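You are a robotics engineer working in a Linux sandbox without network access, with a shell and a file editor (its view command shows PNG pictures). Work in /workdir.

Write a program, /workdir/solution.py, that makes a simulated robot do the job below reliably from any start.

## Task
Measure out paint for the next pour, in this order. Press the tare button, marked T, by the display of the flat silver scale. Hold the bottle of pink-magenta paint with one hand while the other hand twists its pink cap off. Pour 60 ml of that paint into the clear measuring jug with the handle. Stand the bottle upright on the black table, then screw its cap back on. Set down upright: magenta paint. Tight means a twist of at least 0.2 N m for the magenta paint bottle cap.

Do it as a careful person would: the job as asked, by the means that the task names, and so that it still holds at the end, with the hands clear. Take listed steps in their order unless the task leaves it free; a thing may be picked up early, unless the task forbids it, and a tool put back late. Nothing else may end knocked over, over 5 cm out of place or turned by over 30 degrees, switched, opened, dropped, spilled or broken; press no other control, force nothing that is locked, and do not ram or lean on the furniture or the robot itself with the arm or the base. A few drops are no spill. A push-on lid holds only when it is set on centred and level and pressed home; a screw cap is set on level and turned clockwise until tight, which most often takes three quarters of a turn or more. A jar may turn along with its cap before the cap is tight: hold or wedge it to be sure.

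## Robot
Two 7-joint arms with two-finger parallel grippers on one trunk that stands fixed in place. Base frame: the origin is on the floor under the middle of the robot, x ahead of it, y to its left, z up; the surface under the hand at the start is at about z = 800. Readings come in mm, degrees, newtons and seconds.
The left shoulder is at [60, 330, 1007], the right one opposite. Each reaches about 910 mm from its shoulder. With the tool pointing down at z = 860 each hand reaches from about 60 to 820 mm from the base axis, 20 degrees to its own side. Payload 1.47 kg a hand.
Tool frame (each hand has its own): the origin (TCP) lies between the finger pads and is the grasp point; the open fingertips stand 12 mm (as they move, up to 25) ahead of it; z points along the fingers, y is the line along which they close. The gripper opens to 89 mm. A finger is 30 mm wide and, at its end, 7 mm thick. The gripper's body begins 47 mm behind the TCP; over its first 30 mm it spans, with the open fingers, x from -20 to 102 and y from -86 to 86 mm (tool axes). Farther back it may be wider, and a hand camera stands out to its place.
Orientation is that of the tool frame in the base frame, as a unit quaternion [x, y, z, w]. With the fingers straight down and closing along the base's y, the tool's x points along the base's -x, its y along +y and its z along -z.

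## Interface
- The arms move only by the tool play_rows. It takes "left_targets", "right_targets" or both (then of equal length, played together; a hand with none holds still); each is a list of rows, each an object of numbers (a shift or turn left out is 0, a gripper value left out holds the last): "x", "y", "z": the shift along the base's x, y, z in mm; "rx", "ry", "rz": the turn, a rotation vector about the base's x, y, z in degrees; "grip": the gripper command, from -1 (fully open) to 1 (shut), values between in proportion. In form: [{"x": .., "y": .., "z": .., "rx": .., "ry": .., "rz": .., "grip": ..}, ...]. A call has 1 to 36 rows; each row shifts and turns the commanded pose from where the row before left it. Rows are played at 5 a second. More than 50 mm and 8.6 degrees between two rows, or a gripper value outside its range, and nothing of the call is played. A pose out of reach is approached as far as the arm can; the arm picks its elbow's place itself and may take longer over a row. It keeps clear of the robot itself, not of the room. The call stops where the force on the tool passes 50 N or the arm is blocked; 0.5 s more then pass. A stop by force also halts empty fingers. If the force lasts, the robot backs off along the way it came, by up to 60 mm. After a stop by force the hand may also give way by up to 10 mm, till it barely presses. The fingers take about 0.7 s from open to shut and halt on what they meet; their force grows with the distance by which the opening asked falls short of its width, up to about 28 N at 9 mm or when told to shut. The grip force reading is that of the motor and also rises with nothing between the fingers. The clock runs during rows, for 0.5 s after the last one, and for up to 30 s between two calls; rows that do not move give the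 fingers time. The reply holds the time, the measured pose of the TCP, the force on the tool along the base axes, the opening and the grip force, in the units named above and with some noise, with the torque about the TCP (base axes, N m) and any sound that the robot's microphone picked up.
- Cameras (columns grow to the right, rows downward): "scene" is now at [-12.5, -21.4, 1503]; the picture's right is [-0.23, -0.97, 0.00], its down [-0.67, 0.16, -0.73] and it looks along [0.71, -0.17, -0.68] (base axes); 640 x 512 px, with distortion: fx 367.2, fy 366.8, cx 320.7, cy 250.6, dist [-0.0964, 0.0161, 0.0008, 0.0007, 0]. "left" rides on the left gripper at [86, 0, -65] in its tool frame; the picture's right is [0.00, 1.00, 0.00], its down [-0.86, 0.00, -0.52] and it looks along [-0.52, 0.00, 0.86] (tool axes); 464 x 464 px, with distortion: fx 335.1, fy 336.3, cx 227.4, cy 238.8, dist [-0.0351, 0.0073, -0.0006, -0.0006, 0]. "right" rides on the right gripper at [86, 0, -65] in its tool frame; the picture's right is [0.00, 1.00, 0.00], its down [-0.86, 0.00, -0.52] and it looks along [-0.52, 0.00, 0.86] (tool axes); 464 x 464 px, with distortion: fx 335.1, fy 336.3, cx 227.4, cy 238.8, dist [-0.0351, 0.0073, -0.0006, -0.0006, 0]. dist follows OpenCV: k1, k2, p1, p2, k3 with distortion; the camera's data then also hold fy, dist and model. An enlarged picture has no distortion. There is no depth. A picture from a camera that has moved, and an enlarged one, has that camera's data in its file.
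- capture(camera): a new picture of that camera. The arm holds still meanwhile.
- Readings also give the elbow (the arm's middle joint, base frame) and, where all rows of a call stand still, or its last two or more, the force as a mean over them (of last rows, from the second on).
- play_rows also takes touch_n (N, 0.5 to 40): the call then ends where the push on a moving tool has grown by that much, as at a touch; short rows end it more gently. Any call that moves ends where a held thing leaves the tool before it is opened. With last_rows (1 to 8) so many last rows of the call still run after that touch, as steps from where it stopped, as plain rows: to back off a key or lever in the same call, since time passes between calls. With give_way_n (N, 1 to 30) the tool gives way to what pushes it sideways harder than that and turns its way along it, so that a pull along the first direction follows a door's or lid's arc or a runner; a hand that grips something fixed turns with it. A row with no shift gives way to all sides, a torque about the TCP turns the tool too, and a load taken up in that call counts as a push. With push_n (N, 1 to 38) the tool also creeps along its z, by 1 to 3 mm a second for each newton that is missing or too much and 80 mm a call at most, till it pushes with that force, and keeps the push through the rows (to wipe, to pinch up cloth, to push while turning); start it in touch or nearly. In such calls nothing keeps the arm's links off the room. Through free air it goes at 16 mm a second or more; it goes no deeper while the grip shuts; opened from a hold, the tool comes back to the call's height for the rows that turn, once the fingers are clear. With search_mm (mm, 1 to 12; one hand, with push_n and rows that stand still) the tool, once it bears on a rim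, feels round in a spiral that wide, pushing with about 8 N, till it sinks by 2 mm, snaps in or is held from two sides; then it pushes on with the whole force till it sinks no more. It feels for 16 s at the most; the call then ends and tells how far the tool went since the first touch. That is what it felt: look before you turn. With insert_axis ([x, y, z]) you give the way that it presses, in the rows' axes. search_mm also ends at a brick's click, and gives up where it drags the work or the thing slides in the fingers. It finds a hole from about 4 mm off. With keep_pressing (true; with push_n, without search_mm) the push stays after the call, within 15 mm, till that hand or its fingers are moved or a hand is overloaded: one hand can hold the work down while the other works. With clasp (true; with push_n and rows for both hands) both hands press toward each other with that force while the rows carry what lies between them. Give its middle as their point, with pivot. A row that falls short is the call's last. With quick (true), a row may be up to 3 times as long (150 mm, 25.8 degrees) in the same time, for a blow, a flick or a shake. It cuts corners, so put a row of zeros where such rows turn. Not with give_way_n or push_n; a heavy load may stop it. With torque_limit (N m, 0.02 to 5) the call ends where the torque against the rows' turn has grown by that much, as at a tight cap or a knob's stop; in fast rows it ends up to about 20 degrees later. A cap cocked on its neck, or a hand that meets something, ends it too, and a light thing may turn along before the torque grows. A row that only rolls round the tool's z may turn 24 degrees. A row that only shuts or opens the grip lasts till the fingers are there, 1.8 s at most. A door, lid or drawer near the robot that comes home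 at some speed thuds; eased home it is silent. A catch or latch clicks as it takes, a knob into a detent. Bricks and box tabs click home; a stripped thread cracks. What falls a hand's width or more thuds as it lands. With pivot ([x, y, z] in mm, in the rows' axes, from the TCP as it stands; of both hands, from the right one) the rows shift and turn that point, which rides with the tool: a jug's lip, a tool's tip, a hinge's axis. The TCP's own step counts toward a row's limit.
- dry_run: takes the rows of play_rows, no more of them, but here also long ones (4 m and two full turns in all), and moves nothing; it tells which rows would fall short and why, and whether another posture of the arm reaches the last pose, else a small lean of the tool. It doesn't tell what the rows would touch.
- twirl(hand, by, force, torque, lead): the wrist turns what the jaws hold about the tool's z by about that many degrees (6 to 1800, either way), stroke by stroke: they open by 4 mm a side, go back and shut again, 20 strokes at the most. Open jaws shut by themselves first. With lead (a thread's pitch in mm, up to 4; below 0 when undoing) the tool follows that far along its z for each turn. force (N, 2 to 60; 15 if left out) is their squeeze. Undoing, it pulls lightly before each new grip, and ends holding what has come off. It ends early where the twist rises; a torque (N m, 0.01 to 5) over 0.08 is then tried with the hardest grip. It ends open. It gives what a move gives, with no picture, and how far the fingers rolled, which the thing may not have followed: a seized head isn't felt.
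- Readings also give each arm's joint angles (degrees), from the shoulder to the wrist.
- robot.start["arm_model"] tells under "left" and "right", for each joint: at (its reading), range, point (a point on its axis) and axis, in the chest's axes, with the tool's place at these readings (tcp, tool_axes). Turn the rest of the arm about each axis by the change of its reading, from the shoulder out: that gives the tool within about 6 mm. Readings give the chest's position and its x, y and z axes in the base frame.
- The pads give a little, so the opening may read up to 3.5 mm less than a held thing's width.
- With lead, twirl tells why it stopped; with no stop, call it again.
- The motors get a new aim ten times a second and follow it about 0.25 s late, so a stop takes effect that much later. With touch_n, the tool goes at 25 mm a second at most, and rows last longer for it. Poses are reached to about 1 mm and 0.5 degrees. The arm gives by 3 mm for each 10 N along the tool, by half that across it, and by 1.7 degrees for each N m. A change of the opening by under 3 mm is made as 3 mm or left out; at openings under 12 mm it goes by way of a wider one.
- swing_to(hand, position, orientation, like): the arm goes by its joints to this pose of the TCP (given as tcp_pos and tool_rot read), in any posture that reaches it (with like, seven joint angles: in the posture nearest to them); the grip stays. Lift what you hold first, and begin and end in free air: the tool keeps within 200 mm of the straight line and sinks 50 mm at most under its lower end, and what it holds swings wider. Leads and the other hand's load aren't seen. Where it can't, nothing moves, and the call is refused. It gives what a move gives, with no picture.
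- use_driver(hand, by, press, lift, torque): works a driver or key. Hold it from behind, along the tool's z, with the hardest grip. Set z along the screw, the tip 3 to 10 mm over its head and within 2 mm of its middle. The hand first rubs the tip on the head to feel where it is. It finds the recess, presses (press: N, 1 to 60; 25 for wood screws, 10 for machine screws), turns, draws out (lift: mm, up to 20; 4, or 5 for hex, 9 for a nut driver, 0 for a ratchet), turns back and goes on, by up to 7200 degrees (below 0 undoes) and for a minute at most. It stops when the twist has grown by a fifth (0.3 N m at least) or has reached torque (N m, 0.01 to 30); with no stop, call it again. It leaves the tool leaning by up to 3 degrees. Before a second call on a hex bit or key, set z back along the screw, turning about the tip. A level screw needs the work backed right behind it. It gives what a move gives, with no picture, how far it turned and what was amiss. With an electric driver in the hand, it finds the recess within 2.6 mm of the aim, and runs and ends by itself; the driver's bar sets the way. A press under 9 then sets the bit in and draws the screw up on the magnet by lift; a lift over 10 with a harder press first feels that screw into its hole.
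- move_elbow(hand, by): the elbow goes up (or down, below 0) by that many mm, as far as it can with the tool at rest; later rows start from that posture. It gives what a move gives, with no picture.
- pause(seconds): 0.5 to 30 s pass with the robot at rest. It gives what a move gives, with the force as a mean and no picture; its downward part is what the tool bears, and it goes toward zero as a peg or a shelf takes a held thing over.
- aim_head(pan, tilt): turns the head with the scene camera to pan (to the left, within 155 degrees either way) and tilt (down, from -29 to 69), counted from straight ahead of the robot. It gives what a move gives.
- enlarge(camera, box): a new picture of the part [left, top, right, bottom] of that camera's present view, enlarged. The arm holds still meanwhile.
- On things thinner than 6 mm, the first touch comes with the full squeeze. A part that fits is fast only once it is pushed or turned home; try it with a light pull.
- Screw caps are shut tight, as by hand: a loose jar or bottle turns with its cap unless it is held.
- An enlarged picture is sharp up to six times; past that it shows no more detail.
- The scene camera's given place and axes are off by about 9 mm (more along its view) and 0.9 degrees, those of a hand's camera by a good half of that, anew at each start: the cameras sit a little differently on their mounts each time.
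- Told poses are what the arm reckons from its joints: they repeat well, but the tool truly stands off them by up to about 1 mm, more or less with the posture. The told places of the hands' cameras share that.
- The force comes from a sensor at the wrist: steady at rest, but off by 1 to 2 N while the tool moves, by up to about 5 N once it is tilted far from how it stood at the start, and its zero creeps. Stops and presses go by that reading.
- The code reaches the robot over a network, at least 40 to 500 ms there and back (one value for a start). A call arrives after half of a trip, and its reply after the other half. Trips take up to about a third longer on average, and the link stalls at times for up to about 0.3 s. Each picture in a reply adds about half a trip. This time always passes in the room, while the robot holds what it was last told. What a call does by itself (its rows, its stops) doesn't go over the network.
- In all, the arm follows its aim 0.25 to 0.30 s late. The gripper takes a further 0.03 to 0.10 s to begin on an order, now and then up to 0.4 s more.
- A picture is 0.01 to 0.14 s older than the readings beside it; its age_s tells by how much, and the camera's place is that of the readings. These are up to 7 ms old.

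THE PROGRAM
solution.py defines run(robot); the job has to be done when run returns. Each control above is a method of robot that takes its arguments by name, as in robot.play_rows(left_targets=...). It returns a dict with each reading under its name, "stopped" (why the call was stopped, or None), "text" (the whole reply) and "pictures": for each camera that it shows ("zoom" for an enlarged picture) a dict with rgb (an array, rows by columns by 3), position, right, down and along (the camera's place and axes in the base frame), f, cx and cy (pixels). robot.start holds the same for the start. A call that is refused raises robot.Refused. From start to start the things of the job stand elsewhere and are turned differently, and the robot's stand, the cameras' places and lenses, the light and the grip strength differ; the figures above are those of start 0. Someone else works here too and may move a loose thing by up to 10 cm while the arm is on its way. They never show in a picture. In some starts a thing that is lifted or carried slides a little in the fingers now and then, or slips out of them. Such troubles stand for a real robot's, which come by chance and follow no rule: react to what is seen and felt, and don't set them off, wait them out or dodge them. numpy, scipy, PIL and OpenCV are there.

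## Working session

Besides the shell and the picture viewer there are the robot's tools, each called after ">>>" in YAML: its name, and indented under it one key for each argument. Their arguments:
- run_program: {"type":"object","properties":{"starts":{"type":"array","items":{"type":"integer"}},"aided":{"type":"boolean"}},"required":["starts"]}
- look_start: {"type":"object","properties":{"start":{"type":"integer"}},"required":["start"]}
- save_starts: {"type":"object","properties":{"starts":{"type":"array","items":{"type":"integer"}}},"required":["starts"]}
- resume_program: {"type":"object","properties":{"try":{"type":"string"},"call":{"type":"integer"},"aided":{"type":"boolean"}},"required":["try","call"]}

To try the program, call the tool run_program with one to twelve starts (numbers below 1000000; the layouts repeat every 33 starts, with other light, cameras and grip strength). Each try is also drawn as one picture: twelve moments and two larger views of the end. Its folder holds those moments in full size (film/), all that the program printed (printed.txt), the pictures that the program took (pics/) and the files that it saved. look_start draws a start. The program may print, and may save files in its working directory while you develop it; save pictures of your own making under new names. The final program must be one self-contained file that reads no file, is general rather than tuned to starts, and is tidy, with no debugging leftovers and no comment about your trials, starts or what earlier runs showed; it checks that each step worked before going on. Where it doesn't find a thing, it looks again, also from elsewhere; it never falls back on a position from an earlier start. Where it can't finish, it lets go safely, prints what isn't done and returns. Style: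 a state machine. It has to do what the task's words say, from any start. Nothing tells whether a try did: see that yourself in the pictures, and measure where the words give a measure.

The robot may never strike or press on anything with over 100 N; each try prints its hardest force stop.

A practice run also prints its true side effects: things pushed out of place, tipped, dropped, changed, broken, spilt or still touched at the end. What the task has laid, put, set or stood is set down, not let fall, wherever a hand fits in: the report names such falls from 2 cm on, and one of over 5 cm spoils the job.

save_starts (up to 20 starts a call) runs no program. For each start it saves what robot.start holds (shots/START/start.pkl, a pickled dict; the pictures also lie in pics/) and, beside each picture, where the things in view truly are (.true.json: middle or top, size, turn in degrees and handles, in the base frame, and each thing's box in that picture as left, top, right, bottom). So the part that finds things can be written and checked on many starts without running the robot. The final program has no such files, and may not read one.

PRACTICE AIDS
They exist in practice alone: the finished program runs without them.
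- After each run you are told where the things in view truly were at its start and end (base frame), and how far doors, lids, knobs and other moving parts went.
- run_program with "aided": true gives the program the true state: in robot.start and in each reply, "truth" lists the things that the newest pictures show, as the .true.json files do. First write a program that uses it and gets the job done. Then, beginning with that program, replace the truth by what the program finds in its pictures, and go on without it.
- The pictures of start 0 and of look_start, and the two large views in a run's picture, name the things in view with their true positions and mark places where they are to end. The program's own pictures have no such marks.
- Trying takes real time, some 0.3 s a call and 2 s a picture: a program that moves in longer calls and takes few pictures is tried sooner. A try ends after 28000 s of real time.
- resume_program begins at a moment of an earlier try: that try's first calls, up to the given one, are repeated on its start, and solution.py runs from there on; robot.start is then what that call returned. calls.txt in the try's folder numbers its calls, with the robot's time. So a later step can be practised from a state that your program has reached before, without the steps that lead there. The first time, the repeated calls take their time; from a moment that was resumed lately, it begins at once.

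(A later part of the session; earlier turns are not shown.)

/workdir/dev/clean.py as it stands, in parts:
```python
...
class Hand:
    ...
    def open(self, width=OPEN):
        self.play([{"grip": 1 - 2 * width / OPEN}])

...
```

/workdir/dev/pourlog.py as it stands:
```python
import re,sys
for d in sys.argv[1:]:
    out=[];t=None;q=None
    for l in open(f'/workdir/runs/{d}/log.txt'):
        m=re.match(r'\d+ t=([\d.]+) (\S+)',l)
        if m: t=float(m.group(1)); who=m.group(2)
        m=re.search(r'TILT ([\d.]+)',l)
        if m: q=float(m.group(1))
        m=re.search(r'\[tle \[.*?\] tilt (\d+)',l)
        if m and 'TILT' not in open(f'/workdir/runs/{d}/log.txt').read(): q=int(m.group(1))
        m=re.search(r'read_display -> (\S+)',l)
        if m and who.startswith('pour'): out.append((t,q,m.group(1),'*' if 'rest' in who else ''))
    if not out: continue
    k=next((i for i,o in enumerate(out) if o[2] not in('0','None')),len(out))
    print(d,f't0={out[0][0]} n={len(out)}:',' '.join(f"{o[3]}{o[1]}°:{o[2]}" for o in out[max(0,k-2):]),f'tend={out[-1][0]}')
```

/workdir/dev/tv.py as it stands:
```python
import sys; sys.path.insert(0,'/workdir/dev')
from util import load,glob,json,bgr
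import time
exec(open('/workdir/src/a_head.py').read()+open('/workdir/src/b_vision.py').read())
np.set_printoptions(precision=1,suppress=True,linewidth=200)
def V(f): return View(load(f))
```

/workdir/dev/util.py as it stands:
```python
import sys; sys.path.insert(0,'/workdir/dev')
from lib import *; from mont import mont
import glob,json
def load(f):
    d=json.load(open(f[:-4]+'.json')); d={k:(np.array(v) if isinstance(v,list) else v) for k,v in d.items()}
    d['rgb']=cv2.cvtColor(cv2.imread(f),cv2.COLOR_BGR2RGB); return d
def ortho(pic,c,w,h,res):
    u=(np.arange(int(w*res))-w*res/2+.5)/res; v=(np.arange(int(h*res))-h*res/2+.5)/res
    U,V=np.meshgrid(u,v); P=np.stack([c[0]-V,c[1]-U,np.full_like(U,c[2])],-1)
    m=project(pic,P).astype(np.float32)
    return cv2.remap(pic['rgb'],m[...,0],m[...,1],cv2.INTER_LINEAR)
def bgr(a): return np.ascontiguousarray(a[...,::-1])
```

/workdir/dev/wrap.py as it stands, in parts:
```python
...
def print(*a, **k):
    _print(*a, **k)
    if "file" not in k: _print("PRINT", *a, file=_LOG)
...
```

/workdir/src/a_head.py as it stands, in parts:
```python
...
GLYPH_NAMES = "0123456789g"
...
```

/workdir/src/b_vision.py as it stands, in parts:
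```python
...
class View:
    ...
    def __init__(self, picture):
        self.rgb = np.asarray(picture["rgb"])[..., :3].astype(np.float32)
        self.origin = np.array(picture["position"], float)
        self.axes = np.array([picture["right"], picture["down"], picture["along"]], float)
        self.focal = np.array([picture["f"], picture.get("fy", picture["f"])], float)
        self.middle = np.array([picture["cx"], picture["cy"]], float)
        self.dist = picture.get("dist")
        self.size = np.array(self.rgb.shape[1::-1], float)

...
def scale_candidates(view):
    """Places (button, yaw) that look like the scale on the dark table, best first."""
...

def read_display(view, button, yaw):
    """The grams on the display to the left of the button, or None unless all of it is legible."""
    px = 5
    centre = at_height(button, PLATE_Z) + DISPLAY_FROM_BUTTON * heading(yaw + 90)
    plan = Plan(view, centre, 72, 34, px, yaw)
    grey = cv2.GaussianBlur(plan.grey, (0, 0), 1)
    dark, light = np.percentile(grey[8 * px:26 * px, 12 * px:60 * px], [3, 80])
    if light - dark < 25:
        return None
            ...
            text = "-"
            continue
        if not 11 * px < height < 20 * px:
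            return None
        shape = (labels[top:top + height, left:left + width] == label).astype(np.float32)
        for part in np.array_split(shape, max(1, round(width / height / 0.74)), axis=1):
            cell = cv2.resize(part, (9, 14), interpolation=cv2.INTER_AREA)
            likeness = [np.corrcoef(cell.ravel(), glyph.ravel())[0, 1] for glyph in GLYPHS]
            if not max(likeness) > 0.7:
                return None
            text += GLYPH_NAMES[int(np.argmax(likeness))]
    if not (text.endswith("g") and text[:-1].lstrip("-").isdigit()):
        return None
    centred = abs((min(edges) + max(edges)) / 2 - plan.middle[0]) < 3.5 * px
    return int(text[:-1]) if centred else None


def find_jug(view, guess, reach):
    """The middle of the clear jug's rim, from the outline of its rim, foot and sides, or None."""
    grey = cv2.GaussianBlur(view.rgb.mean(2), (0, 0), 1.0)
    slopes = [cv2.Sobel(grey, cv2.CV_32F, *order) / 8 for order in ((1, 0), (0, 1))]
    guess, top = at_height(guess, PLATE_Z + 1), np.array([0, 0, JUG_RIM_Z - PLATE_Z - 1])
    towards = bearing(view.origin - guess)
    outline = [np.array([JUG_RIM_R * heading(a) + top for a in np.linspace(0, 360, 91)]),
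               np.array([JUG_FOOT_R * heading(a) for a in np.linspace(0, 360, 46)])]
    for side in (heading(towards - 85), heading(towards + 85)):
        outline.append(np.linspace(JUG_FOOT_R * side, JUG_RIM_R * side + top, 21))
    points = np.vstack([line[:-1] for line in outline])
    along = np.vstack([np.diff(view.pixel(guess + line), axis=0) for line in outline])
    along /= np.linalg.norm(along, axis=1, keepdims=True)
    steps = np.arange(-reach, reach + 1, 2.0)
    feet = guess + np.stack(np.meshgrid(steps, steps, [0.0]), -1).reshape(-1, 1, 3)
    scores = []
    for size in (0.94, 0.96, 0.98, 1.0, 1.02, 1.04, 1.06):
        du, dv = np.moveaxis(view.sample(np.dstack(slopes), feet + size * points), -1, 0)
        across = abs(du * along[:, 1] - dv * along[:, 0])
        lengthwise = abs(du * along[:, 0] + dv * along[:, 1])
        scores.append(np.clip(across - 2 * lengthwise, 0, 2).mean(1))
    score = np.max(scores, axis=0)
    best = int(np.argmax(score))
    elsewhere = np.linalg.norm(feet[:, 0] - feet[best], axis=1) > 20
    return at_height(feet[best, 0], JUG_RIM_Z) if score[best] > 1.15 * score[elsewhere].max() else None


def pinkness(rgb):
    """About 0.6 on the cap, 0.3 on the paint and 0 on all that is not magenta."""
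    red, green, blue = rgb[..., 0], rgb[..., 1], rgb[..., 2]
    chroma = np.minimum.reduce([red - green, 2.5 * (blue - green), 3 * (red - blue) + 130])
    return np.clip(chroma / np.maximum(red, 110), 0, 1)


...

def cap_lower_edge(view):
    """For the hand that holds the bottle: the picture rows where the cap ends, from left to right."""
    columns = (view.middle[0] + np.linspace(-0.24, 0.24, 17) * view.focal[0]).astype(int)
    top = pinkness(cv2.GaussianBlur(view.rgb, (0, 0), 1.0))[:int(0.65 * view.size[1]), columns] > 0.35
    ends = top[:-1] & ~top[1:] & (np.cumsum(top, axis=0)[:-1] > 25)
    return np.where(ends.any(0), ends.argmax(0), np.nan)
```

>>> run_program:
  starts: [1,2,3,4,5,7,8,9,11,12,26,29]
  aided: true

```text
start 1: the program ran to its end; ended at 415 s after 278 calls; force stops 0; side effects: none; picture: runs/018_start1/film.png
truly, at the start (base frame, mm): scale tare button middle [394.0, -485.0, 819.0], slid to -0.0 (shut 0.0, open 2.0); magenta paint bottle middle [305.0, 21.0, 867.0], turned 167.0 degrees; measuring jug middle [498.0, -445.0, 890.0], turned -90.0 degrees; painting table middle [700.0, 400.0, 400.0], turned -90.0 degrees; magenta paint bottle cap middle [305.0, 21.0, 931.0], turned 167.0 degrees
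truly, at the end (base frame, mm): scale tare button middle [394.0, -485.0, 819.0], slid to -0.0 (shut 0.0, open 2.0); magenta paint bottle middle [368.0, 28.0, 867.0], turned 175.0 degrees; measuring jug middle [498.0, -445.0, 890.0], turned -90.0 degrees; painting table middle [700.0, 400.0, 400.0], turned -90.0 degrees; magenta paint bottle cap middle [368.0, 28.0, 931.0], turned -89.0 degrees; aqua stirring stick middle [541.0, 62.0, 853.0], turned -107.0 degrees; aqua paint cup middle [545.0, 73.0, 840.0], turned -90.0 degrees; blue stirring stick middle [629.0, 117.0, 856.0], turned -35.0 degrees; blue paint cup middle [612.0, 124.0, 840.0], turned -90.0 degrees; painting spatula middle [581.0, 222.0, 810.0], turned -169.0 degrees; teal stirring stick middle [695.0, 73.0, 853.0], turned -77.0 degrees; teal paint cup middle [693.0, 84.0, 840.0], turned -90.0 degrees; plastic paint spreader middle [670.0, -130.0, 804.0], turned -20.0 degrees
truly, parts that move: scale tare button slides from 0 (shut) to 2 (open) mm: -0 at the start, -0 to 1.1 on the way, -0 at the end
The scale shows 63 g of paint.
The job is done.

start 2: the program ran to its end; ended at 406 s after 263 calls; force stops 0; side effects: none; picture: runs/018_start2/film.png
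truly, at the start (base frame, mm): scale tare button middle [444.0, -535.0, 819.0], slid to -0.0 (shut 0.0, open 2.0); magenta paint bottle middle [499.0, -52.0, 867.0], turned 0.0 degrees; measuring jug middle [548.0, -495.0, 890.0], turned -90.0 degrees; painting table middle [750.0, 350.0, 400.0], turned -90.0 degrees; magenta paint bottle cap middle [499.0, -52.0, 931.0], turned 0.0 degrees; aqua stirring stick middle [591.0, 12.0, 853.0], turned -107.0 degrees; aqua paint cup middle [595.0, 23.0, 840.0], turned -90.0 degrees
truly, at the end (base frame, mm): scale tare button middle [444.0, -535.0, 819.0], slid to -0.0 (shut 0.0, open 2.0); magenta paint bottle middle [419.0, -24.0, 867.0], turned -6.0 degrees; measuring jug middle [548.0, -495.0, 890.0], turned -90.0 degrees; painting table middle [750.0, 350.0, 400.0], turned -90.0 degrees; magenta paint bottle cap middle [419.0, -24.0, 931.0], turned 94.0 degrees; aqua paint cup middle [595.0, 23.0, 840.0], turned -90.0 degrees; blue stirring stick middle [679.0, 67.0, 856.0], turned -35.0 degrees; blue paint cup middle [662.0, 74.0, 840.0], turned -90.0 degrees; painting spatula middle [631.0, 172.0, 810.0], turned -169.0 degrees; teal stirring stick middle [745.0, 23.0, 853.0], turned -77.0 degrees; teal paint cup middle [743.0, 34.0, 840.0], turned -90.0 degrees; plastic paint spreader middle [720.0, -180.0, 804.0], turned -20.0 degrees
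truly, parts that move: scale tare button slides from 0 (shut) to 2 (open) mm: -0 at the start, -0 to 2 on the way, -0 at the end
The scale shows 60 g of paint.
The job is done.

start 3: the program ran to its end; ended at 391 s after 271 calls; force stops 0; side effects: none; picture: runs/018_start3/film.png
truly, at the start (base frame, mm): scale tare button middle [394.0, -485.0, 819.0], slid to -0.0 (shut 0.0, open 2.0); magenta paint bottle middle [386.0, -290.0, 867.0], turned -61.0 degrees; measuring jug middle [498.0, -445.0, 890.0], turned -90.0 degrees; painting table middle [700.0, 400.0, 400.0], turned -90.0 degrees; magenta paint bottle cap middle [386.0, -290.0, 931.0], turned -61.0 degrees; aqua stirring stick middle [541.0, 62.0, 853.0], turned -107.0 degrees; aqua paint cup middle [545.0, 73.0, 840.0], turned -90.0 degrees
truly, at the end (base frame, mm): scale tare button middle [394.0, -485.0, 819.0], slid to -0.0 (shut 0.0, open 2.0); magenta paint bottle middle [370.0, 25.0, 867.0], turned -66.0 degrees; measuring jug middle [498.0, -445.0, 890.0], turned -90.0 degrees; painting table middle [700.0, 400.0, 400.0], turned -90.0 degrees; magenta paint bottle cap middle [370.0, 25.0, 931.0], turned 35.0 degrees; aqua stirring stick middle [541.0, 62.0, 853.0], turned -107.0 degrees; aqua paint cup middle [545.0, 73.0, 840.0], turned -90.0 degrees; blue stirring stick middle [629.0, 117.0, 856.0], turned -35.0 degrees; blue paint cup middle [612.0, 124.0, 840.0], turned -90.0 degrees; painting spatula middle [581.0, 222.0, 810.0], turned -169.0 degrees; teal stirring stick middle [695.0, 73.0, 853.0], turned -77.0 degrees; teal paint cup middle [693.0, 84.0, 840.0], turned -90.0 degrees; plastic paint spreader middle [670.0, -130.0, 804.0],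 turned -20.0 degrees
truly, parts that move: scale tare button slides from 0 (shut) to 2 (open) mm: -0 at the start, -0 to 1.3 on the way, -0 at the end
The scale shows 61 g of paint.
The job is done.

start 4: the program ran to its end; ended at 369 s after 260 calls; force stops 0; side effects: none; picture: runs/018_start4/film.png
truly, at the start (base frame, mm): scale tare button middle [394.0, -485.0, 819.0], slid to -0.0 (shut 0.0, open 2.0); magenta paint bottle middle [314.0, -178.0, 867.0], turned -92.0 degrees; measuring jug middle [498.0, -445.0, 890.0], turned -90.0 degrees; painting table middle [700.0, 400.0, 400.0], turned -90.0 degrees; magenta paint bottle cap middle [314.0, -178.0, 931.0], turned -92.0 degrees; aqua stirring stick middle [541.0, 62.0, 853.0], turned -107.0 degrees; aqua paint cup middle [545.0, 73.0, 840.0], turned -90.0 degrees
truly, at the end (base frame, mm): scale tare button middle [394.0, -485.0, 819.0], slid to -0.0 (shut 0.0, open 2.0); magenta paint bottle middle [365.0, 28.0, 867.0], turned -96.0 degrees; measuring jug middle [498.0, -445.0, 890.0], turned -90.0 degrees; painting table middle [700.0, 400.0, 400.0], turned -90.0 degrees; magenta paint bottle cap middle [365.0, 28.0, 931.0], turned 7.0 degrees; aqua stirring stick middle [541.0, 62.0, 853.0], turned -107.0 degrees; aqua paint cup middle [545.0, 73.0, 840.0], turned -90.0 degrees; blue stirring stick middle [629.0, 117.0, 856.0], turned -35.0 degrees; blue paint cup middle [612.0, 124.0, 840.0], turned -90.0 degrees; painting spatula middle [581.0, 222.0, 810.0], turned -169.0 degrees; teal stirring stick middle [695.0, 73.0, 853.0], turned -77.0 degrees; teal paint cup middle [693.0, 84.0, 840.0], turned -90.0 degrees; plastic paint spreader middle [670.0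, -130.0, 804.0], turned -20.0 degrees
truly, parts that move: scale tare button slides from 0 (shut) to 2 (open) mm: -0 at the start, -0 to 1.3 on the way, -0 at the end
The scale shows 58 g of paint.
The job is done.

start 5: the program ran to its end; ended at 382 s after 288 calls; force stops 0; side effects: none; picture: runs/018_start5/film.png
truly, at the start (base frame, mm): scale tare button middle [444.0, -485.0, 819.0], slid to -0.0 (shut 0.0, open 2.0); magenta paint bottle middle [371.0, -230.0, 867.0], turned -82.0 degrees; measuring jug middle [548.0, -445.0, 890.0], turned -90.0 degrees; painting table middle [750.0, 400.0, 400.0], turned -90.0 degrees; magenta paint bottle cap middle [371.0, -230.0, 931.0], turned -82.0 degrees; aqua stirring stick middle [591.0, 62.0, 853.0], turned -107.0 degrees; aqua paint cup middle [595.0, 73.0, 840.0], turned -90.0 degrees
truly, at the end (base frame, mm): scale tare button middle [444.0, -485.0, 819.0], slid to -0.0 (shut 0.0, open 2.0); magenta paint bottle middle [419.0, 25.0, 867.0], turned -96.0 degrees; measuring jug middle [548.0, -445.0, 890.0], turned -90.0 degrees; painting table middle [750.0, 400.0, 400.0], turned -90.0 degrees; magenta paint bottle cap middle [419.0, 25.0, 931.0], turned 5.0 degrees; aqua stirring stick middle [591.0, 62.0, 853.0], turned -107.0 degrees; aqua paint cup middle [595.0, 73.0, 840.0], turned -90.0 degrees; blue stirring stick middle [679.0, 117.0, 856.0], turned -35.0 degrees; blue paint cup middle [662.0, 124.0, 840.0], turned -90.0 degrees; painting spatula middle [631.0, 222.0, 810.0], turned -169.0 degrees; teal stirring stick middle [745.0, 73.0, 853.0], turned -77.0 degrees; teal paint cup middle [743.0, 84.0, 840.0], turned -90.0 degrees; plastic paint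 spreader middle [720.0, -130.0, 804.0], turned -20.0 degrees
truly, parts that move: scale tare button slides from 0 (shut) to 2 (open) mm: -0 at the start, -0 to 1 on the way, -0 at the end
The scale shows 66 g of paint.
Not done: pour the paint

start 7: the program ran to its end; ended at 390 s after 295 calls; force stops 0; side effects: none; picture: runs/018_start7/film.png
truly, at the start (base frame, mm): scale tare button middle [444.0, -485.0, 819.0], slid to -0.0 (shut 0.0, open 2.0); magenta paint bottle middle [558.0, -146.0, 867.0], turned -96.0 degrees; measuring jug middle [548.0, -445.0, 890.0], turned -90.0 degrees; painting table middle [750.0, 400.0, 400.0], turned -90.0 degrees; magenta paint bottle cap middle [558.0, -146.0, 931.0], turned -96.0 degrees; aqua stirring stick middle [591.0, 62.0, 853.0], turned -107.0 degrees; aqua paint cup middle [595.0, 73.0, 840.0], turned -90.0 degrees
truly, at the end (base frame, mm): scale tare button middle [444.0, -485.0, 819.0], slid to -0.0 (shut 0.0, open 2.0); magenta paint bottle middle [420.0, 30.0, 867.0], turned -96.0 degrees; measuring jug middle [548.0, -445.0, 890.0], turned -90.0 degrees; painting table middle [750.0, 400.0, 400.0], turned -90.0 degrees; magenta paint bottle cap middle [420.0, 30.0, 931.0], turned 4.0 degrees; aqua stirring stick middle [591.0, 62.0, 853.0], turned -107.0 degrees; aqua paint cup middle [595.0, 73.0, 840.0], turned -90.0 degrees; blue stirring stick middle [679.0, 117.0, 856.0], turned -35.0 degrees; blue paint cup middle [662.0, 124.0, 840.0], turned -90.0 degrees; painting spatula middle [631.0, 222.0, 810.0], turned -169.0 degrees; teal stirring stick middle [745.0, 73.0, 853.0], turned -77.0 degrees; teal paint cup middle [743.0, 84.0, 840.0], turned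 -90.0 degrees; plastic paint spreader middle [720.0, -130.0, 804.0], turned -20.0 degrees
truly, parts that move: scale tare button slides from 0 (shut) to 2 (open) mm: -0 at the start, -0 to 1.3 on the way, -0 at the end; torch gas knob turns from 0 (shut) to 90 (open) degrees: 0 at the start, 0 to 0 on the way, 0 at the end; torch igniter slides from 0 (shut) to 5 (open) mm: -0 at the start, -0 to -0 on the way, -0 at the end
The scale shows 63 g of paint.
The job is done.

start 8: the program ran to its end; ended at 621 s after 354 calls; force stops 0; side effects: none; picture: runs/018_start8/film.png
truly, at the start (base frame, mm): scale tare button middle [394.0, -485.0, 819.0], slid to -0.0 (shut 0.0, open 2.0); magenta paint bottle middle [269.0, -149.0, 867.0], turned -75.0 degrees; measuring jug middle [498.0, -445.0, 890.0], turned -90.0 degrees; painting table middle [700.0, 400.0, 400.0], turned -90.0 degrees; magenta paint bottle cap middle [269.0, -149.0, 931.0], turned -75.0 degrees; aqua stirring stick middle [541.0, 62.0, 853.0], turned -107.0 degrees; aqua paint cup middle [545.0, 73.0, 840.0], turned -90.0 degrees
truly, at the end (base frame, mm): scale tare button middle [394.0, -485.0, 819.0], slid to -0.0 (shut 0.0, open 2.0); magenta paint bottle middle [370.0, 24.0, 867.0], turned -73.0 degrees; measuring jug middle [498.0, -445.0, 890.0], turned -90.0 degrees; painting table middle [700.0, 400.0, 400.0], turned -90.0 degrees; magenta paint bottle cap middle [370.0, 24.0, 931.0], turned -38.0 degrees; aqua paint cup middle [545.0, 73.0, 840.0], turned -90.0 degrees; blue stirring stick middle [629.0, 117.0, 856.0], turned -35.0 degrees; blue paint cup middle [612.0, 124.0, 840.0], turned -90.0 degrees; painting spatula middle [581.0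, 222.0, 810.0], turned -169.0 degrees; teal stirring stick middle [695.0, 73.0, 853.0], turned -77.0 degrees; teal paint cup middle [693.0, 84.0, 840.0], turned -90.0 degrees; plastic paint spreader middle [670.0, -130.0, 804.0], turned -20.0 degrees
truly, parts that move: scale tare button slides from 0 (shut) to 2 (open) mm: -0 at the start, -0 to 1.5 on the way, -0 at the end
The scale shows 60 g of paint.
check cap: the cap is tight but not fully down
check cap: the cap is tight but not fully down
Not done: screw the cap back on

start 9: the program ran to its end; ended at 370 s after 250 calls; force stops 0; side effects: none; picture: runs/018_start9/film.png
truly, at the start (base frame, mm): scale tare button middle [394.0, -485.0, 819.0], slid to -0.0 (shut 0.0, open 2.0); magenta paint bottle middle [551.0, -68.0, 867.0], turned 18.0 degrees; measuring jug middle [498.0, -445.0, 890.0], turned -90.0 degrees; painting table middle [700.0, 400.0, 400.0], turned -90.0 degrees; magenta paint bottle cap middle [551.0, -68.0, 931.0], turned 18.0 degrees; aqua stirring stick middle [541.0, 62.0, 853.0], turned -107.0 degrees; aqua paint cup middle [545.0, 73.0, 840.0], turned -90.0 degrees; scale middle [480.0, -430.0, 809.0], turned -90.0 degrees
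truly, at the end (base frame, mm): scale tare button middle [394.0, -485.0, 819.0], slid to -0.0 (shut 0.0, open 2.0); magenta paint bottle middle [367.0, 23.0, 867.0], turned 24.0 degrees; measuring jug middle [498.0, -445.0, 890.0], turned -90.0 degrees; painting table middle [700.0, 400.0, 400.0], turned -90.0 degrees; magenta paint bottle cap middle [367.0, 23.0, 931.0], turned 114.0 degrees; aqua paint cup middle [545.0, 73.0, 840.0], turned -90.0 degrees; blue stirring stick middle [629.0, 117.0, 856.0], turned -35.0 degrees; blue paint cup middle [612.0, 124.0, 840.0], turned -90.0 degrees; painting spatula middle [581.0, 222.0, 810.0], turned -169.0 degrees; teal stirring stick middle [695.0, 73.0, 853.0], turned -77.0 degrees; teal paint cup middle [693.0, 84.0, 840.0], turned -90.0 degrees; plastic paint spreader middle [670.0, -130.0, 804.0], turned -20.0 degrees
truly, parts that move: scale tare button slides from 0 (shut) to 2 (open) mm: -0 at the start, -0 to 1.6 on the way, -0 at the end; torch gas knob turns from 0 (shut) to 90 (open) degrees: 0 at the start, 0 to 0 on the way, 0 at the end; torch igniter slides from 0 (shut) to 5 (open) mm: -0 at the start, -0 to -0 on the way, -0 at the end
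The scale shows 58 g of paint.
The job is done.

start 11: the program ran to its end; ended at 408 s after 262 calls; force stops 0; side effects: none; picture: runs/018_start11/film.png
truly, at the start (base frame, mm): scale tare button middle [444.0, -435.0, 819.0], slid to -0.0 (shut 0.0, open 2.0); magenta paint bottle middle [313.0, 43.0, 867.0], turned -120.0 degrees; measuring jug middle [548.0, -395.0, 890.0], turned -90.0 degrees; painting table middle [750.0, 450.0, 400.0], turned -90.0 degrees; magenta paint bottle cap middle [313.0, 43.0, 931.0], turned -120.0 degrees
truly, at the end (base frame, mm): scale tare button middle [444.0, -435.0, 819.0], slid to -0.0 (shut 0.0, open 2.0); magenta paint bottle middle [414.0, 78.0, 867.0], turned -126.0 degrees; measuring jug middle [548.0, -395.0, 890.0], turned -90.0 degrees; painting table middle [750.0, 450.0, 400.0], turned -90.0 degrees; magenta paint bottle cap middle [414.0, 78.0, 931.0], turned -17.0 degrees; aqua stirring stick middle [591.0, 112.0, 853.0], turned -107.0 degrees; aqua paint cup middle [595.0, 123.0, 840.0], turned -90.0 degrees; blue stirring stick middle [679.0, 167.0, 856.0], turned -35.0 degrees; blue paint cup middle [662.0, 174.0, 840.0], turned -90.0 degrees; painting spatula middle [631.0, 272.0, 810.0], turned -169.0 degrees; teal stirring stick middle [745.0, 123.0, 853.0], turned -77.0 degrees; teal paint cup middle [743.0, 134.0, 840.0], turned -90.0 degrees
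truly, parts that move: scale tare button slides from 0 (shut) to 2 (open) mm: -0 at the start, -0 to 1.6 on the way, -0 at the end
The scale shows 60 g of paint.
The job is done.

start 12: the program ran to its end; ended at 360 s after 256 calls; force stops 0; side effects: none; picture: runs/018_start12/film.png
truly, at the start (base frame, mm): scale tare button middle [394.0, -485.0, 819.0], slid to -0.0 (shut 0.0, open 2.0); magenta paint bottle middle [335.0, 7.0, 867.0], turned -153.0 degrees; measuring jug middle [498.0, -445.0, 890.0], turned -90.0 degrees; painting table middle [700.0, 400.0, 400.0], turned -90.0 degrees; magenta paint bottle cap middle [335.0, 7.0, 931.0], turned -153.0 degrees
truly, at the end (base frame, mm): scale tare button middle [394.0, -485.0, 819.0], slid to -0.0 (shut 0.0, open 2.0); magenta paint bottle middle [370.0, 25.0, 867.0], turned -155.0 degrees; measuring jug middle [498.0, -445.0, 890.0], turned -90.0 degrees; painting table middle [700.0, 400.0, 400.0], turned -90.0 degrees; magenta paint bottle cap middle [370.0, 25.0, 931.0], turned -56.0 degrees; aqua paint cup middle [545.0, 73.0, 840.0], turned -90.0 degrees; blue stirring stick middle [629.0, 117.0, 856.0], turned -35.0 degrees; blue paint cup middle [612.0, 124.0, 840.0], turned -90.0 degrees; painting spatula middle [581.0, 222.0, 810.0], turned -169.0 degrees; teal stirring stick middle [695.0, 73.0, 853.0], turned -77.0 degrees; teal paint cup middle [693.0, 84.0, 840.0], turned -90.0 degrees; plastic paint spreader middle [670.0, -130.0, 804.0], turned -20.0 degrees
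truly, parts that move: scale tare button slides from 0 (shut) to 2 (open) mm: -0 at the start, -0 to 1.4 on the way, -0 at the end
The scale shows 60 g of paint.
The job is done.

start 26: the program ran to its end; ended at 397 s after 258 calls; force stops 0; side effects: none; picture: runs/018_start26/film.png
truly, at the start (base frame, mm): scale tare button middle [444.0, -485.0, 819.0], slid to -0.0 (shut 0.0, open 2.0); magenta paint bottle middle [608.0, -292.0, 867.0], turned -108.0 degrees; measuring jug middle [548.0, -445.0, 890.0], turned -90.0 degrees; painting table middle [750.0, 400.0, 400.0], turned -90.0 degrees; magenta paint bottle cap middle [608.0, -292.0, 931.0], turned -108.0 degrees; aqua stirring stick middle [591.0, 62.0, 853.0], turned -107.0 degrees; aqua paint cup middle [595.0, 73.0, 840.0], turned -90.0 degrees
truly, at the end (base frame, mm): scale tare button middle [444.0, -485.0, 819.0], slid to -0.0 (shut 0.0, open 2.0); magenta paint bottle middle [419.0, 24.0, 867.0], turned -95.0 degrees; measuring jug middle [548.0, -445.0, 890.0], turned -90.0 degrees; painting table middle [750.0, 400.0, 400.0], turned -90.0 degrees; magenta paint bottle cap middle [419.0, 24.0, 931.0], turned -17.0 degrees; aqua paint cup middle [595.0, 73.0, 840.0], turned -90.0 degrees; blue stirring stick middle [679.0, 117.0, 856.0], turned -35.0 degrees; blue paint cup middle [662.0, 124.0, 840.0], turned -90.0 degrees; painting spatula middle [631.0, 222.0, 810.0], turned -169.0 degrees; teal stirring stick middle [745.0, 73.0, 853.0], turned -77.0 degrees; teal paint cup middle [743.0, 84.0, 840.0], turned -90.0 degrees; plastic paint spreader middle [720.0, -130.0, 804.0], turned -20.0 degrees
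truly, parts that move: scale tare button slides from 0 (shut) to 2 (open) mm: -0 at the start, -0 to 0.9 on the way, -0 at the end; torch gas knob turns from 0 (shut) to 90 (open) degrees: 0 at the start, 0 to 0 on the way, 0 at the end
The scale shows 58 g of paint.
The job is done.

start 29: the program ran to its end; ended at 609 s after 337 calls; force stops 0; side effects: none; picture: runs/018_start29/film.png
truly, at the start (base frame, mm): scale tare button middle [394.0, -535.0, 819.0], slid to -0.0 (shut 0.0, open 2.0); magenta paint bottle middle [408.0, -60.0, 867.0], turned -75.0 degrees; measuring jug middle [498.0, -495.0, 890.0], turned -90.0 degrees; painting table middle [700.0, 350.0, 400.0], turned -90.0 degrees; magenta paint bottle cap middle [408.0, -60.0, 931.0], turned -75.0 degrees; aqua stirring stick middle [541.0, 12.0, 853.0], turned -107.0 degrees; aqua paint cup middle [545.0, 23.0, 840.0], turned -90.0 degrees
truly, at the end (base frame, mm): scale tare button middle [394.0, -535.0, 819.0], slid to -0.0 (shut 0.0, open 2.0); magenta paint bottle middle [368.0, -24.0, 867.0], turned -66.0 degrees; measuring jug middle [498.0, -495.0, 890.0], turned -90.0 degrees; painting table middle [700.0, 350.0, 400.0], turned -90.0 degrees; magenta paint bottle cap middle [368.0, -24.0, 931.0], turned -55.0 degrees; aqua stirring stick middle [541.0, 12.0, 853.0], turned -107.0 degrees; aqua paint cup middle [545.0, 23.0, 840.0], turned -90.0 degrees; blue stirring stick middle [629.0, 67.0, 856.0], turned -35.0 degrees; blue paint cup middle [612.0, 74.0, 840.0], turned -90.0 degrees; painting spatula middle [581.0, 172.0, 810.0], turned -169.0 degrees; teal stirring stick middle [695.0, 23.0, 853.0], turned -77.0 degrees; teal paint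 cup middle [693.0, 34.0, 840.0], turned -90.0 degrees; plastic paint spreader middle [670.0, -180.0, 804.0], turned -20.0 degrees
truly, parts that move: scale tare button slides from 0 (shut) to 2 (open) mm: -0 at the start, -0 to 1 on the way, -0 at the end
The scale shows 59 g of paint.
check cap: the cap is tight but not fully down
check cap: the cap is tight but not fully down
Not done: screw the cap back on
```

```bash
cd /workdir; python3 dev/pourlog.py 018_start{1,2,3,4,5,7,8,9,11,12,26,29} | sed -E 's/\.0°/°/g'; for s in 8 29; do grep -h "cap_lower_edge" runs/018_start$s/log.txt | cut -c1-150; done
```

```text
018_start1 t0=183.2 n=54: 78°:0 80°:0 82°:5 82.2°:13 82°:18 82.1°:22 82.6°:25 83.3°:29 83.7°:33 84.2°:37 84.6°:41 84.9°:45 85.1°:48 85.2°:51 85.2°:54 85.1°:56 85°:58 84.8°:59 84.7°:60 84.9°:61 85.1°:62 85.2°:56 *70.2°:57 *70.2°:57 *70.2°:57 83.2°:57 83.6°:57 84°:57 84.4°:58 84.9°:58 85.4°:59 85.8°:59 86.2°:61 86.4°:62 *71.4°:63 *71.4°:63 *71.4°:63 tend=262.4
018_start2 t0=197.8 n=43: 76°:0 78°:0 80°:2 81°:8 81.2°:14 81.3°:19 81.6°:23 82.1°:27 82.6°:31 83.1°:34 83.8°:39 84.1°:43 84.4°:47 84.6°:50 84.6°:53 84.6°:56 84.4°:58 84.1°:59 84.1°:60 84.3°:61 84.5°:62 84.6°:62 85.1°:63 85.5°:64 *70.5°:60 *70.5°:60 *70.5°:60 tend=261.6
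018_start3 t0=183.5 n=50: 74°:0 76°:0 78°:2 78.9°:9 78.7°:14 78.9°:18 79.2°:22 79.6°:25 80.2°:28 80.9°:33 81°:37 81.4°:41 81.7°:44 82.2°:47 82.4°:50 82.4°:53 82.3°:55 82.2°:57 82°:59 81.8°:61 *66.8°:55 *66.8°:55 *66.8°:55 79.8°:55 80.2°:55 80.6°:55 81°:55 81.4°:56 82°:56 82.6°:57 83.1°:59 83°:66 *68°:61 *68°:61 *68°:61 tend=254.1
018_start4 t0=173.5 n=44: 78°:0 80°:0 82°:7 81.7°:16 81.1°:20 81.4°:23 82°:26 82.6°:29 83.1°:32 83.7°:36 84.2°:40 84.4°:44 84.4°:48 84.3°:51 84.1°:53 84.2°:55 84.1°:56 84.2°:57 84.5°:59 84.3°:60 84.2°:61 84.3°:61 84.7°:62 85.1°:63 *70.1°:58 *70.1°:58 *70.1°:58 tend=228.4
018_start5 t0=175.0 n=60: 78°:0 80°:0 82°:6 81.7°:14 81.1°:18 81.2°:21 81.7°:24 82.2°:26 82.9°:29 83.4°:33 83.6°:36 84.1°:40 84.2°:43 84.5°:46 84.6°:49 84.6°:51 84.6°:53 84.6°:56 84.3°:57 84°:59 83.8°:60 83.7°:61 83.7°:61 84.1°:61 85.1°:56 *70.1°:57 *70.1°:57 *70.1°:57 83.1°:57 83.5°:57 83.9°:57 84.3°:58 84.7°:58 85.1°:59 85.4°:60 85.4°:61 85.4°:62 85.5°:62 85.8°:63 86.2°:65 *71.2°:66 *71.2°:66 *71.2°:66 tend=245.1
018_start7 t0=176.5 n=59: 80°:0 82°:0 84°:5 84.1°:12 83.7°:18 83.5°:21 84°:23 84.8°:26 85.5°:30 85.7°:34 85.9°:38 86.3°:41 86.8°:44 87°:47 87.1°:50 87.1°:52 87°:54 87.1°:56 87°:57 86.9°:59 86.8°:60 86.6°:61 86.7°:62 86.7°:60 *71.7°:57 *71.7°:57 *71.7°:57 84.7°:57 85.1°:57 85.5°:57 85.9°:57 86.3°:57 86.7°:58 87.1°:58 87.5°:59 87.8°:60 87.9°:61 88°:67 *73°:63 *73°:63 *73°:63 tend=248.7
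018_start8 t0=171.9 n=51: 80°:0 82°:0 84°:2 84.7°:7 84.7°:13 84.4°:16 84.8°:19 85.2°:22 85.6°:24 86.4°:28 86.5°:31 87°:34 87.4°:37 87.7°:41 87.9°:44 88°:47 88.1°:50 87.9°:52 87.8°:53 88°:55 88°:56 88°:57 88.2°:59 88°:60 87.7°:61 87.8°:61 88.1°:62 88.4°:62 88.7°:63 89°:64 *74°:60 *74°:60 *74°:60 tend=225.3
018_start9 t0=179.8 n=45: 80°:0 82°:0 84°:6 83.9°:14 83.3°:20 83.2°:22 84.1°:25 84.7°:28 85.3°:31 85.8°:36 85.9°:40 86.2°:44 86.4°:47 86.5°:50 86.5°:52 86.5°:54 86.6°:56 86.5°:57 86.5°:59 86.4°:60 86.3°:60 86.7°:61 87°:62 87.1°:63 *72.1°:58 *72.1°:58 *72.1°:58 tend=235.4
018_start11 t0=190.8 n=46: 74°:0 76°:0 78°:2 79°:7 79.4°:12 79.7°:None *64.7°:18 *64.7°:18 *64.7°:18 77.7°:18 79.1°:18 80.5°:24 80.6°:30 80.8°:33 81.6°:37 82.2°:41 82.6°:45 82.9°:48 83°:52 82.9°:55 82.7°:57 82.5°:59 82.3°:60 82.3°:61 82.5°:62 82.7°:62 83.2°:63 83.6°:64 *68.6°:60 *68.6°:60 *68.6°:60 tend=264.9
018_start12 t0=173.9 n=46: 76°:0 78°:0 80°:5 80°:12 79.6°:17 79.6°:20 80.2°:23 80.8°:26 81.3°:29 81.9°:33 82.2°:37 82.4°:41 82.5°:44 82.8°:47 83°:50 82.9°:52 82.9°:54 82.9°:56 82.8°:57 82.8°:58 82.9°:60 82.8°:60 82.8°:61 83.2°:62 83.2°:62 83.6°:63 83.9°:64 *68.9°:60 *68.9°:60 *68.9°:60 tend=228.4
018_start26 t0=196.3 n=41: 74°:0 76°:0 78°:2 78.9°:7 79.1°:12 79.3°:17 79.5°:21 79.9°:24 80.6°:27 81.2°:31 81.7°:35 82.1°:40 82.2°:43 82.7°:48 82.7°:51 82.5°:54 82.4°:56 82.2°:57 82.2°:58 82.4°:59 82.6°:60 82.7°:61 82.9°:63 *67.9°:58 *67.9°:58 *67.9°:58 tend=251.8
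018_start29 t0=163.3 n=48: 78°:0 80°:0 82°:3 82.4°:9 82.1°:14 81.8°:18 81.9°:21 82.4°:23 83.1°:25 83.8°:28 84.2°:32 84.4°:36 84.5°:39 84.9°:42 85.2°:45 85.3°:48 85.3°:51 85.1°:52 85.2°:54 85.3°:56 85.1°:57 85°:58 85.1°:59 85.1°:60 85.1°:61 85.2°:61 85.7°:62 86°:57 *71°:59 *71°:59 *71°:59 tend=214.5
      cap_lower_edge -> [ nan  nan 299. 277. 254. 231. 219. 217. 215. 213. 211. 208. 204. 199. 191. 140.  nan]
      cap_lower_edge -> [ nan  nan  nan 278. 256.  nan  nan  nan  nan  nan  nan  nan  nan  nan  nan  nan  nan]
      cap_lower_edge -> [204. 206. 207. 207. 207. 207. 206. 205. 204. 202. 200. 197. 192. 186. 137.  nan  nan]
      cap_lower_edge -> [ nan  nan  nan 286. 262. 237. 142. 222. 220. 217. 124.  nan  nan  nan  nan  nan  nan]
      cap_lower_edge -> [ nan  nan  nan 289. 266.  nan  nan  nan  nan  nan  nan  nan  nan  nan  nan  nan  nan]
      cap_lower_edge -> [200. 201. 202. 203. 203. 203. 203. 202. 201. 199. 198. 195. 191. 187. 144.  nan  nan]
      cap_lower_edge -> [ nan  nan  nan 289. 265. 240. 223. 138.  nan  nan  nan  nan  nan  nan  nan  nan  nan]
      cap_lower_edge -> [ nan  nan  nan 290. 267.  nan  nan  nan  nan  nan  nan  nan  nan  nan  nan  nan  nan]
      cap_lower_edge -> [197. 199. 199. 200. 200. 200. 200. 199. 197. 196. 194. 191. 188. 183. 117.  nan  nan]
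      cap_lower_edge -> [ nan  nan  nan 288. 217. 216. 222. 131. 213.  nan  nan  nan  nan  nan  nan  nan  nan]
      cap_lower_edge -> [ nan  nan  nan  nan  nan 278. 253. 230. 218. 216. 215. 213. 210. 206. 202. 196. 184.]
      cap_lower_edge -> [ nan  nan  nan  nan  nan 278. 254.  nan  nan  nan  nan  nan  nan  nan  nan  nan  nan]
      cap_lower_edge -> [195. 197. 198. 199. 200. 200. 200. 199. 199. 198. 196. 195. 193. 189. 185. 180. 128.]
      cap_lower_edge -> [ nan  nan  nan  nan  nan  nan 275. 246. 226. 218. 215.  nan  nan  nan  nan  nan  nan]
      cap_lower_edge -> [ nan  nan  nan  nan  nan  nan 277. 249.  nan  nan  nan  nan  nan  nan  nan  nan  nan]
      cap_lower_edge -> [194. 197. 198. 199. 199. 200. 200. 199. 199. 198. 197. 195. 193. 190. 185. 179. 116.]
      cap_lower_edge -> [ nan  nan  nan  nan  nan  nan 282. 253. 229. 217. 216. 161. 114. 208. 120.  nan  nan]
      cap_lower_edge -> [ nan  nan  nan  nan  nan  nan 289. 261.  nan  nan  nan  nan  nan  nan  nan  nan  nan]
      cap_lower_edge -> [195. 196. 198. 199. 199. 199. 199. 199. 198. 197. 195. 193. 191. 188. 184. 177. 120.]
      cap_lower_edge -> [215.  nan  nan  nan 219. 219. 219. 266. 233. 218. 214. 126. 125.  nan  nan  nan  nan]
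```

```bash
cd /workdir/dev; cat > t7.py <<'E'
from tv import *
def tcp_of(v):
    C=np.array([[0,1,0],[-0.857,0,-0.515],[-0.515,0,0.857]])
    axes=v.axes.T@C
    return v.origin-axes@np.array([86,0,-65]),axes
rows=[]
for s in (8,29):
    a=[]
    for f in sorted(glob.glob(f'/workdir/runs/018_start{s}/pics/*_right.png')):
        v=V(f); t,ax=tcp_of(v)
        if abs(v.origin[2]-944)<3 and ax[2,0]>0.99 and t[0]<375: a.append(cv2.resize(v.rgb[...,::-1].astype(np.uint8),(300,300)))
    rows.append(np.hstack([a[0]]+a[3:7]))
# the unreadable display
fs=sorted(glob.glob('/workdir/runs/018_start11/pics/*_zoom.png'))
import re
L=open('/workdir/runs/018_start11/log.txt').read()
seen=np.array([float(x) for x in re.search(r'find_button -> \[(.*?)\]',L).group(1).split()])
z=[]
for f in fs:
    v=V(f)
    if v.focal[0]>1500:
        r=read_display(v,seen,0)
        if r is None: print(f); z.append(cv2.resize(v.rgb[...,::-1].astype(np.uint8),(375,300)))
print(len(fs),len(z))
z=(z+[np.zeros((300,375,3),np.uint8)]*4)[:4]
cv2.imwrite('m.jpg',np.vstack(rows+[np.hstack(z)]))
E
python3 t7.py
```

```text
52 0
```

View /workdir/dev/m.jpg

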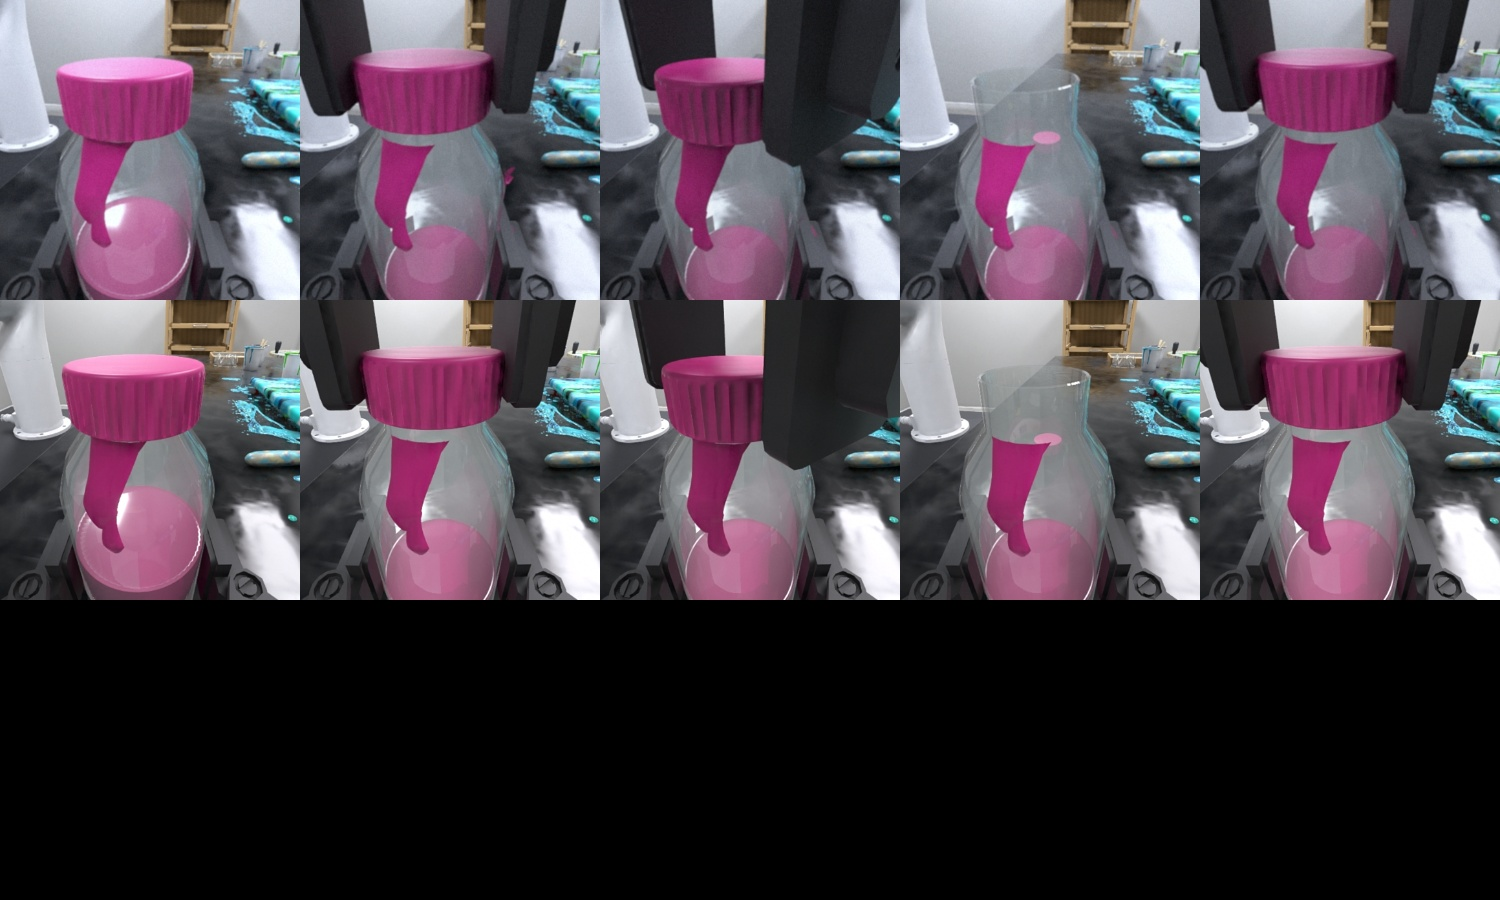

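```bash
cd /workdir; python3 - <<'E'
p='src/b_vision.py'; s=open(p).read()
a=s.index('def cap_lower_edge')
s=s[:a]+'''def cap_lower_edge(view):
    """For the hand that holds the bottle: the picture row where the cap ends, or the last row.

    The cap is the topmost pink thing that is wider than a run of paint on the bottle.
    """
    pink = (pinkness(cv2.GaussianBlur(view.rgb, (0, 0), 1.0)) > 0.35).astype(np.float32)
    wide = cv2.blur(pink, (int(0.47 * view.focal[0]), 1)).max(1) > 0.9
    ends = np.flatnonzero(~wide & (np.cumsum(wide) > 15))
    return int(ends[0]) if len(ends) else len(wide)
'''
open(p,'w').write(s)
E
cd dev; cat > t7.py <<'E'
from tv import *
import re
def tcp_of(v):
    C=np.array([[0,1,0],[-0.857,0,-0.515],[-0.515,0,0.857]])
    axes=v.axes.T@C
    return v.origin-axes@np.array([86,0,-65]),axes
for d in sorted(glob.glob('/workdir/runs/01[678]_start*')):
    out=[]
    for f in sorted(glob.glob(d+'/pics/*_right.png')):
        j=json.load(open(f.replace('.png','.json')))
        if abs(j['position'][2]-944)>3: continue
        v=V(f); t,a=tcp_of(v)
        if a[2,0]>0.99 and (t[0]<375 or 412<t[0]<424): out.append(cap_lower_edge(v))
    line=f"{d[14:]} {out}"
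    if '018' in d:
        L=open(d+'/log.txt').read()
        seen=np.array([float(x) for x in re.search(r'find_button -> \[(.*?)\]',L).group(1).split()])
        vs=[V(f) for f in sorted(glob.glob(d+'/pics/*_zoom.png'))]; vs=[v for v in vs if v.focal[0]>1500]
        sc=V(sorted(glob.glob(d+'/pics/*_scene.png'))[1])
        line+=f" yaw {scale_candidates(sc)[0][1]} n={len(vs)} none: "+str({y:sum(read_display(v,seen,y) is None for v in vs) for y in (-10,-5,0,5,10)})
    print(line)
E
python3 t7.py
```

```text
016_start0 [195, 441, 194]
016_start1 [166, 377]
016_start10 [202, 419, 202]
016_start2 []
016_start3 [143, 416]
016_start6 [190, 384, 187]
017_start3 [436, 52, 122, 145]
018_start1 [162, 372, 377, 136, 151] yaw 0 n=58 none: {-10: 58, -5: 6, 0: 0, 5: 0, 10: 58}
018_start11 [158, 383, 378, 141, 156] yaw 0 n=50 none: {-10: 50, -5: 9, 0: 0, 5: 42, 10: 50}
018_start12 [178, 419, 422, 162, 382] yaw 0 n=50 none: {-10: 12, -5: 0, 0: 0, 5: 39, 10: 50}
018_start2 [192, 464, 464, 164, 102] yaw 0 n=47 none: {-10: 47, -5: 1, 0: 0, 5: 0, 10: 47}
018_start26 [202, 436, 432, 178, 198] yaw 0 n=45 none: {-10: 45, -5: 0, 0: 0, 5: 0, 10: 45}
018_start29 [208, 441, 441, 192, 150, 464, 191, 210, 464, 191, 208] yaw 0 n=52 none: {-10: 52, -5: 1, 0: 0, 5: 0, 10: 52}
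018_start3 [144, 270, 423, 114, 135] yaw 0 n=54 none: {-10: 54, -5: 1, 0: 0, 5: 0, 10: 54}
018_start4 [190, 464, 464, 464, 176, 189] yaw 0 n=48 none: {-10: 9, -5: 0, 0: 0, 5: 48, 10: 48}
018_start5 [183, 425, 424, 162, 182] yaw 0 n=64 none: {-10: 64, -5: 0, 0: 0, 5: 0, 10: 64}
018_start7 [196, 401, 401, 181, 137] yaw 0 n=63 none: {-10: 18, -5: 0, 0: 0, 5: 63, 10: 63}
018_start8 [208, 436, 436, 198, 205, 464, 194, 447, 464, 191, 442] yaw 0 n=55 none: {-10: 55, -5: 7, 0: 0, 5: 45, 10: 55}
018_start9 [162, 424, 425, 136, 154] yaw 0 n=49 none: {-10: 37, -5: 0, 0: 0, 5: 23, 10: 49}
```

```bash
cd /workdir/dev; cat > t8.py <<'E'
from tv import *
import re
src=open('/workdir/src/b_vision.py').read()
a=src.index('def read_display'); b=src.index('def find_jug')
code=src[a:b].replace("            if not max(likeness) > 0.7:","            REC.append((GLYPH_NAMES[int(np.argmax(likeness))],*np.sort(likeness)[::-1][:2],width/height,height/px))\n            if not max(likeness) > 0.7:").replace("    centred =","    CEN.append(((min(edges) + max(edges)) / 2 - plan.middle[0])/px)\n    centred =")
REC=[];CEN=[]
exec(code)
for d in sorted(glob.glob('/workdir/runs/018_start*')):
    L=open(d+'/log.txt').read()
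    seen=np.array([float(x) for x in re.search(r'find_button -> \[(.*?)\]',L).group(1).split()])
    logged=re.findall(r'read_display -> (\S+)',L)
    fs=[f for f in sorted(glob.glob(d+'/pics/*_zoom.png')) if json.load(open(f.replace('.png','.json')))['f']>1500]
    REC.clear();CEN.clear()
    got=[str(read_display(V(f),seen,0)) for f in fs]
    R=np.array([r[1:] for r in REC]); k=R[:,0].argmin(); m=(R[:,0]-R[:,1]).argmin()
    print(d[14:],len(logged),len(got),[(a,b) for a,b in zip(logged,got) if a!=b],'min corr %s %.2f'%(REC[k][0],R[k,0]),'min margin %s %.2f'%(REC[m][0],R[m,0]-R[m,1]),'h %.1f-%.1f'%(R[:,3].min(),R[:,3].max()),'cen %.1f %.1f'%(min(CEN),max(CEN)))
E
python3 t8.py
```

```text
018_start1 58 58 [] min corr g 0.94 min margin 8 0.21 h 14.4-16.8 cen -1.4 -0.8
018_start11 50 50 [('None', '17')] min corr g 0.94 min margin 8 0.21 h 13.2-15.4 cen 2.9 3.4
018_start12 50 50 [] min corr g 0.95 min margin 6 0.21 h 14.0-16.4 cen 1.0 1.5
018_start2 47 47 [] min corr 9 0.94 min margin 6 0.21 h 14.2-16.8 cen -1.1 -0.4
018_start26 45 45 [] min corr g 0.94 min margin 8 0.21 h 13.6-15.8 cen 1.3 1.9
018_start29 52 52 [] min corr 9 0.95 min margin 8 0.20 h 13.6-16.2 cen 0.1 0.7
018_start3 54 54 [] min corr g 0.95 min margin 8 0.20 h 13.8-16.4 cen 0.0 0.5
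018_start4 48 48 [] min corr g 0.95 min margin 8 0.22 h 13.6-16.0 cen 1.7 2.2
018_start5 64 64 [] min corr g 0.93 min margin 6 0.20 h 13.8-16.4 cen 0.6 1.2
018_start7 63 63 [] min corr 8 0.95 min margin 8 0.20 h 14.0-16.6 cen 1.0 1.6
018_start8 55 55 [] min corr g 0.94 min margin 6 0.22 h 13.0-15.4 cen 2.9 3.4
018_start9 49 49 [] min corr 8 0.93 min margin 8 0.19 h 14.0-16.4 cen 0.2 0.8
```

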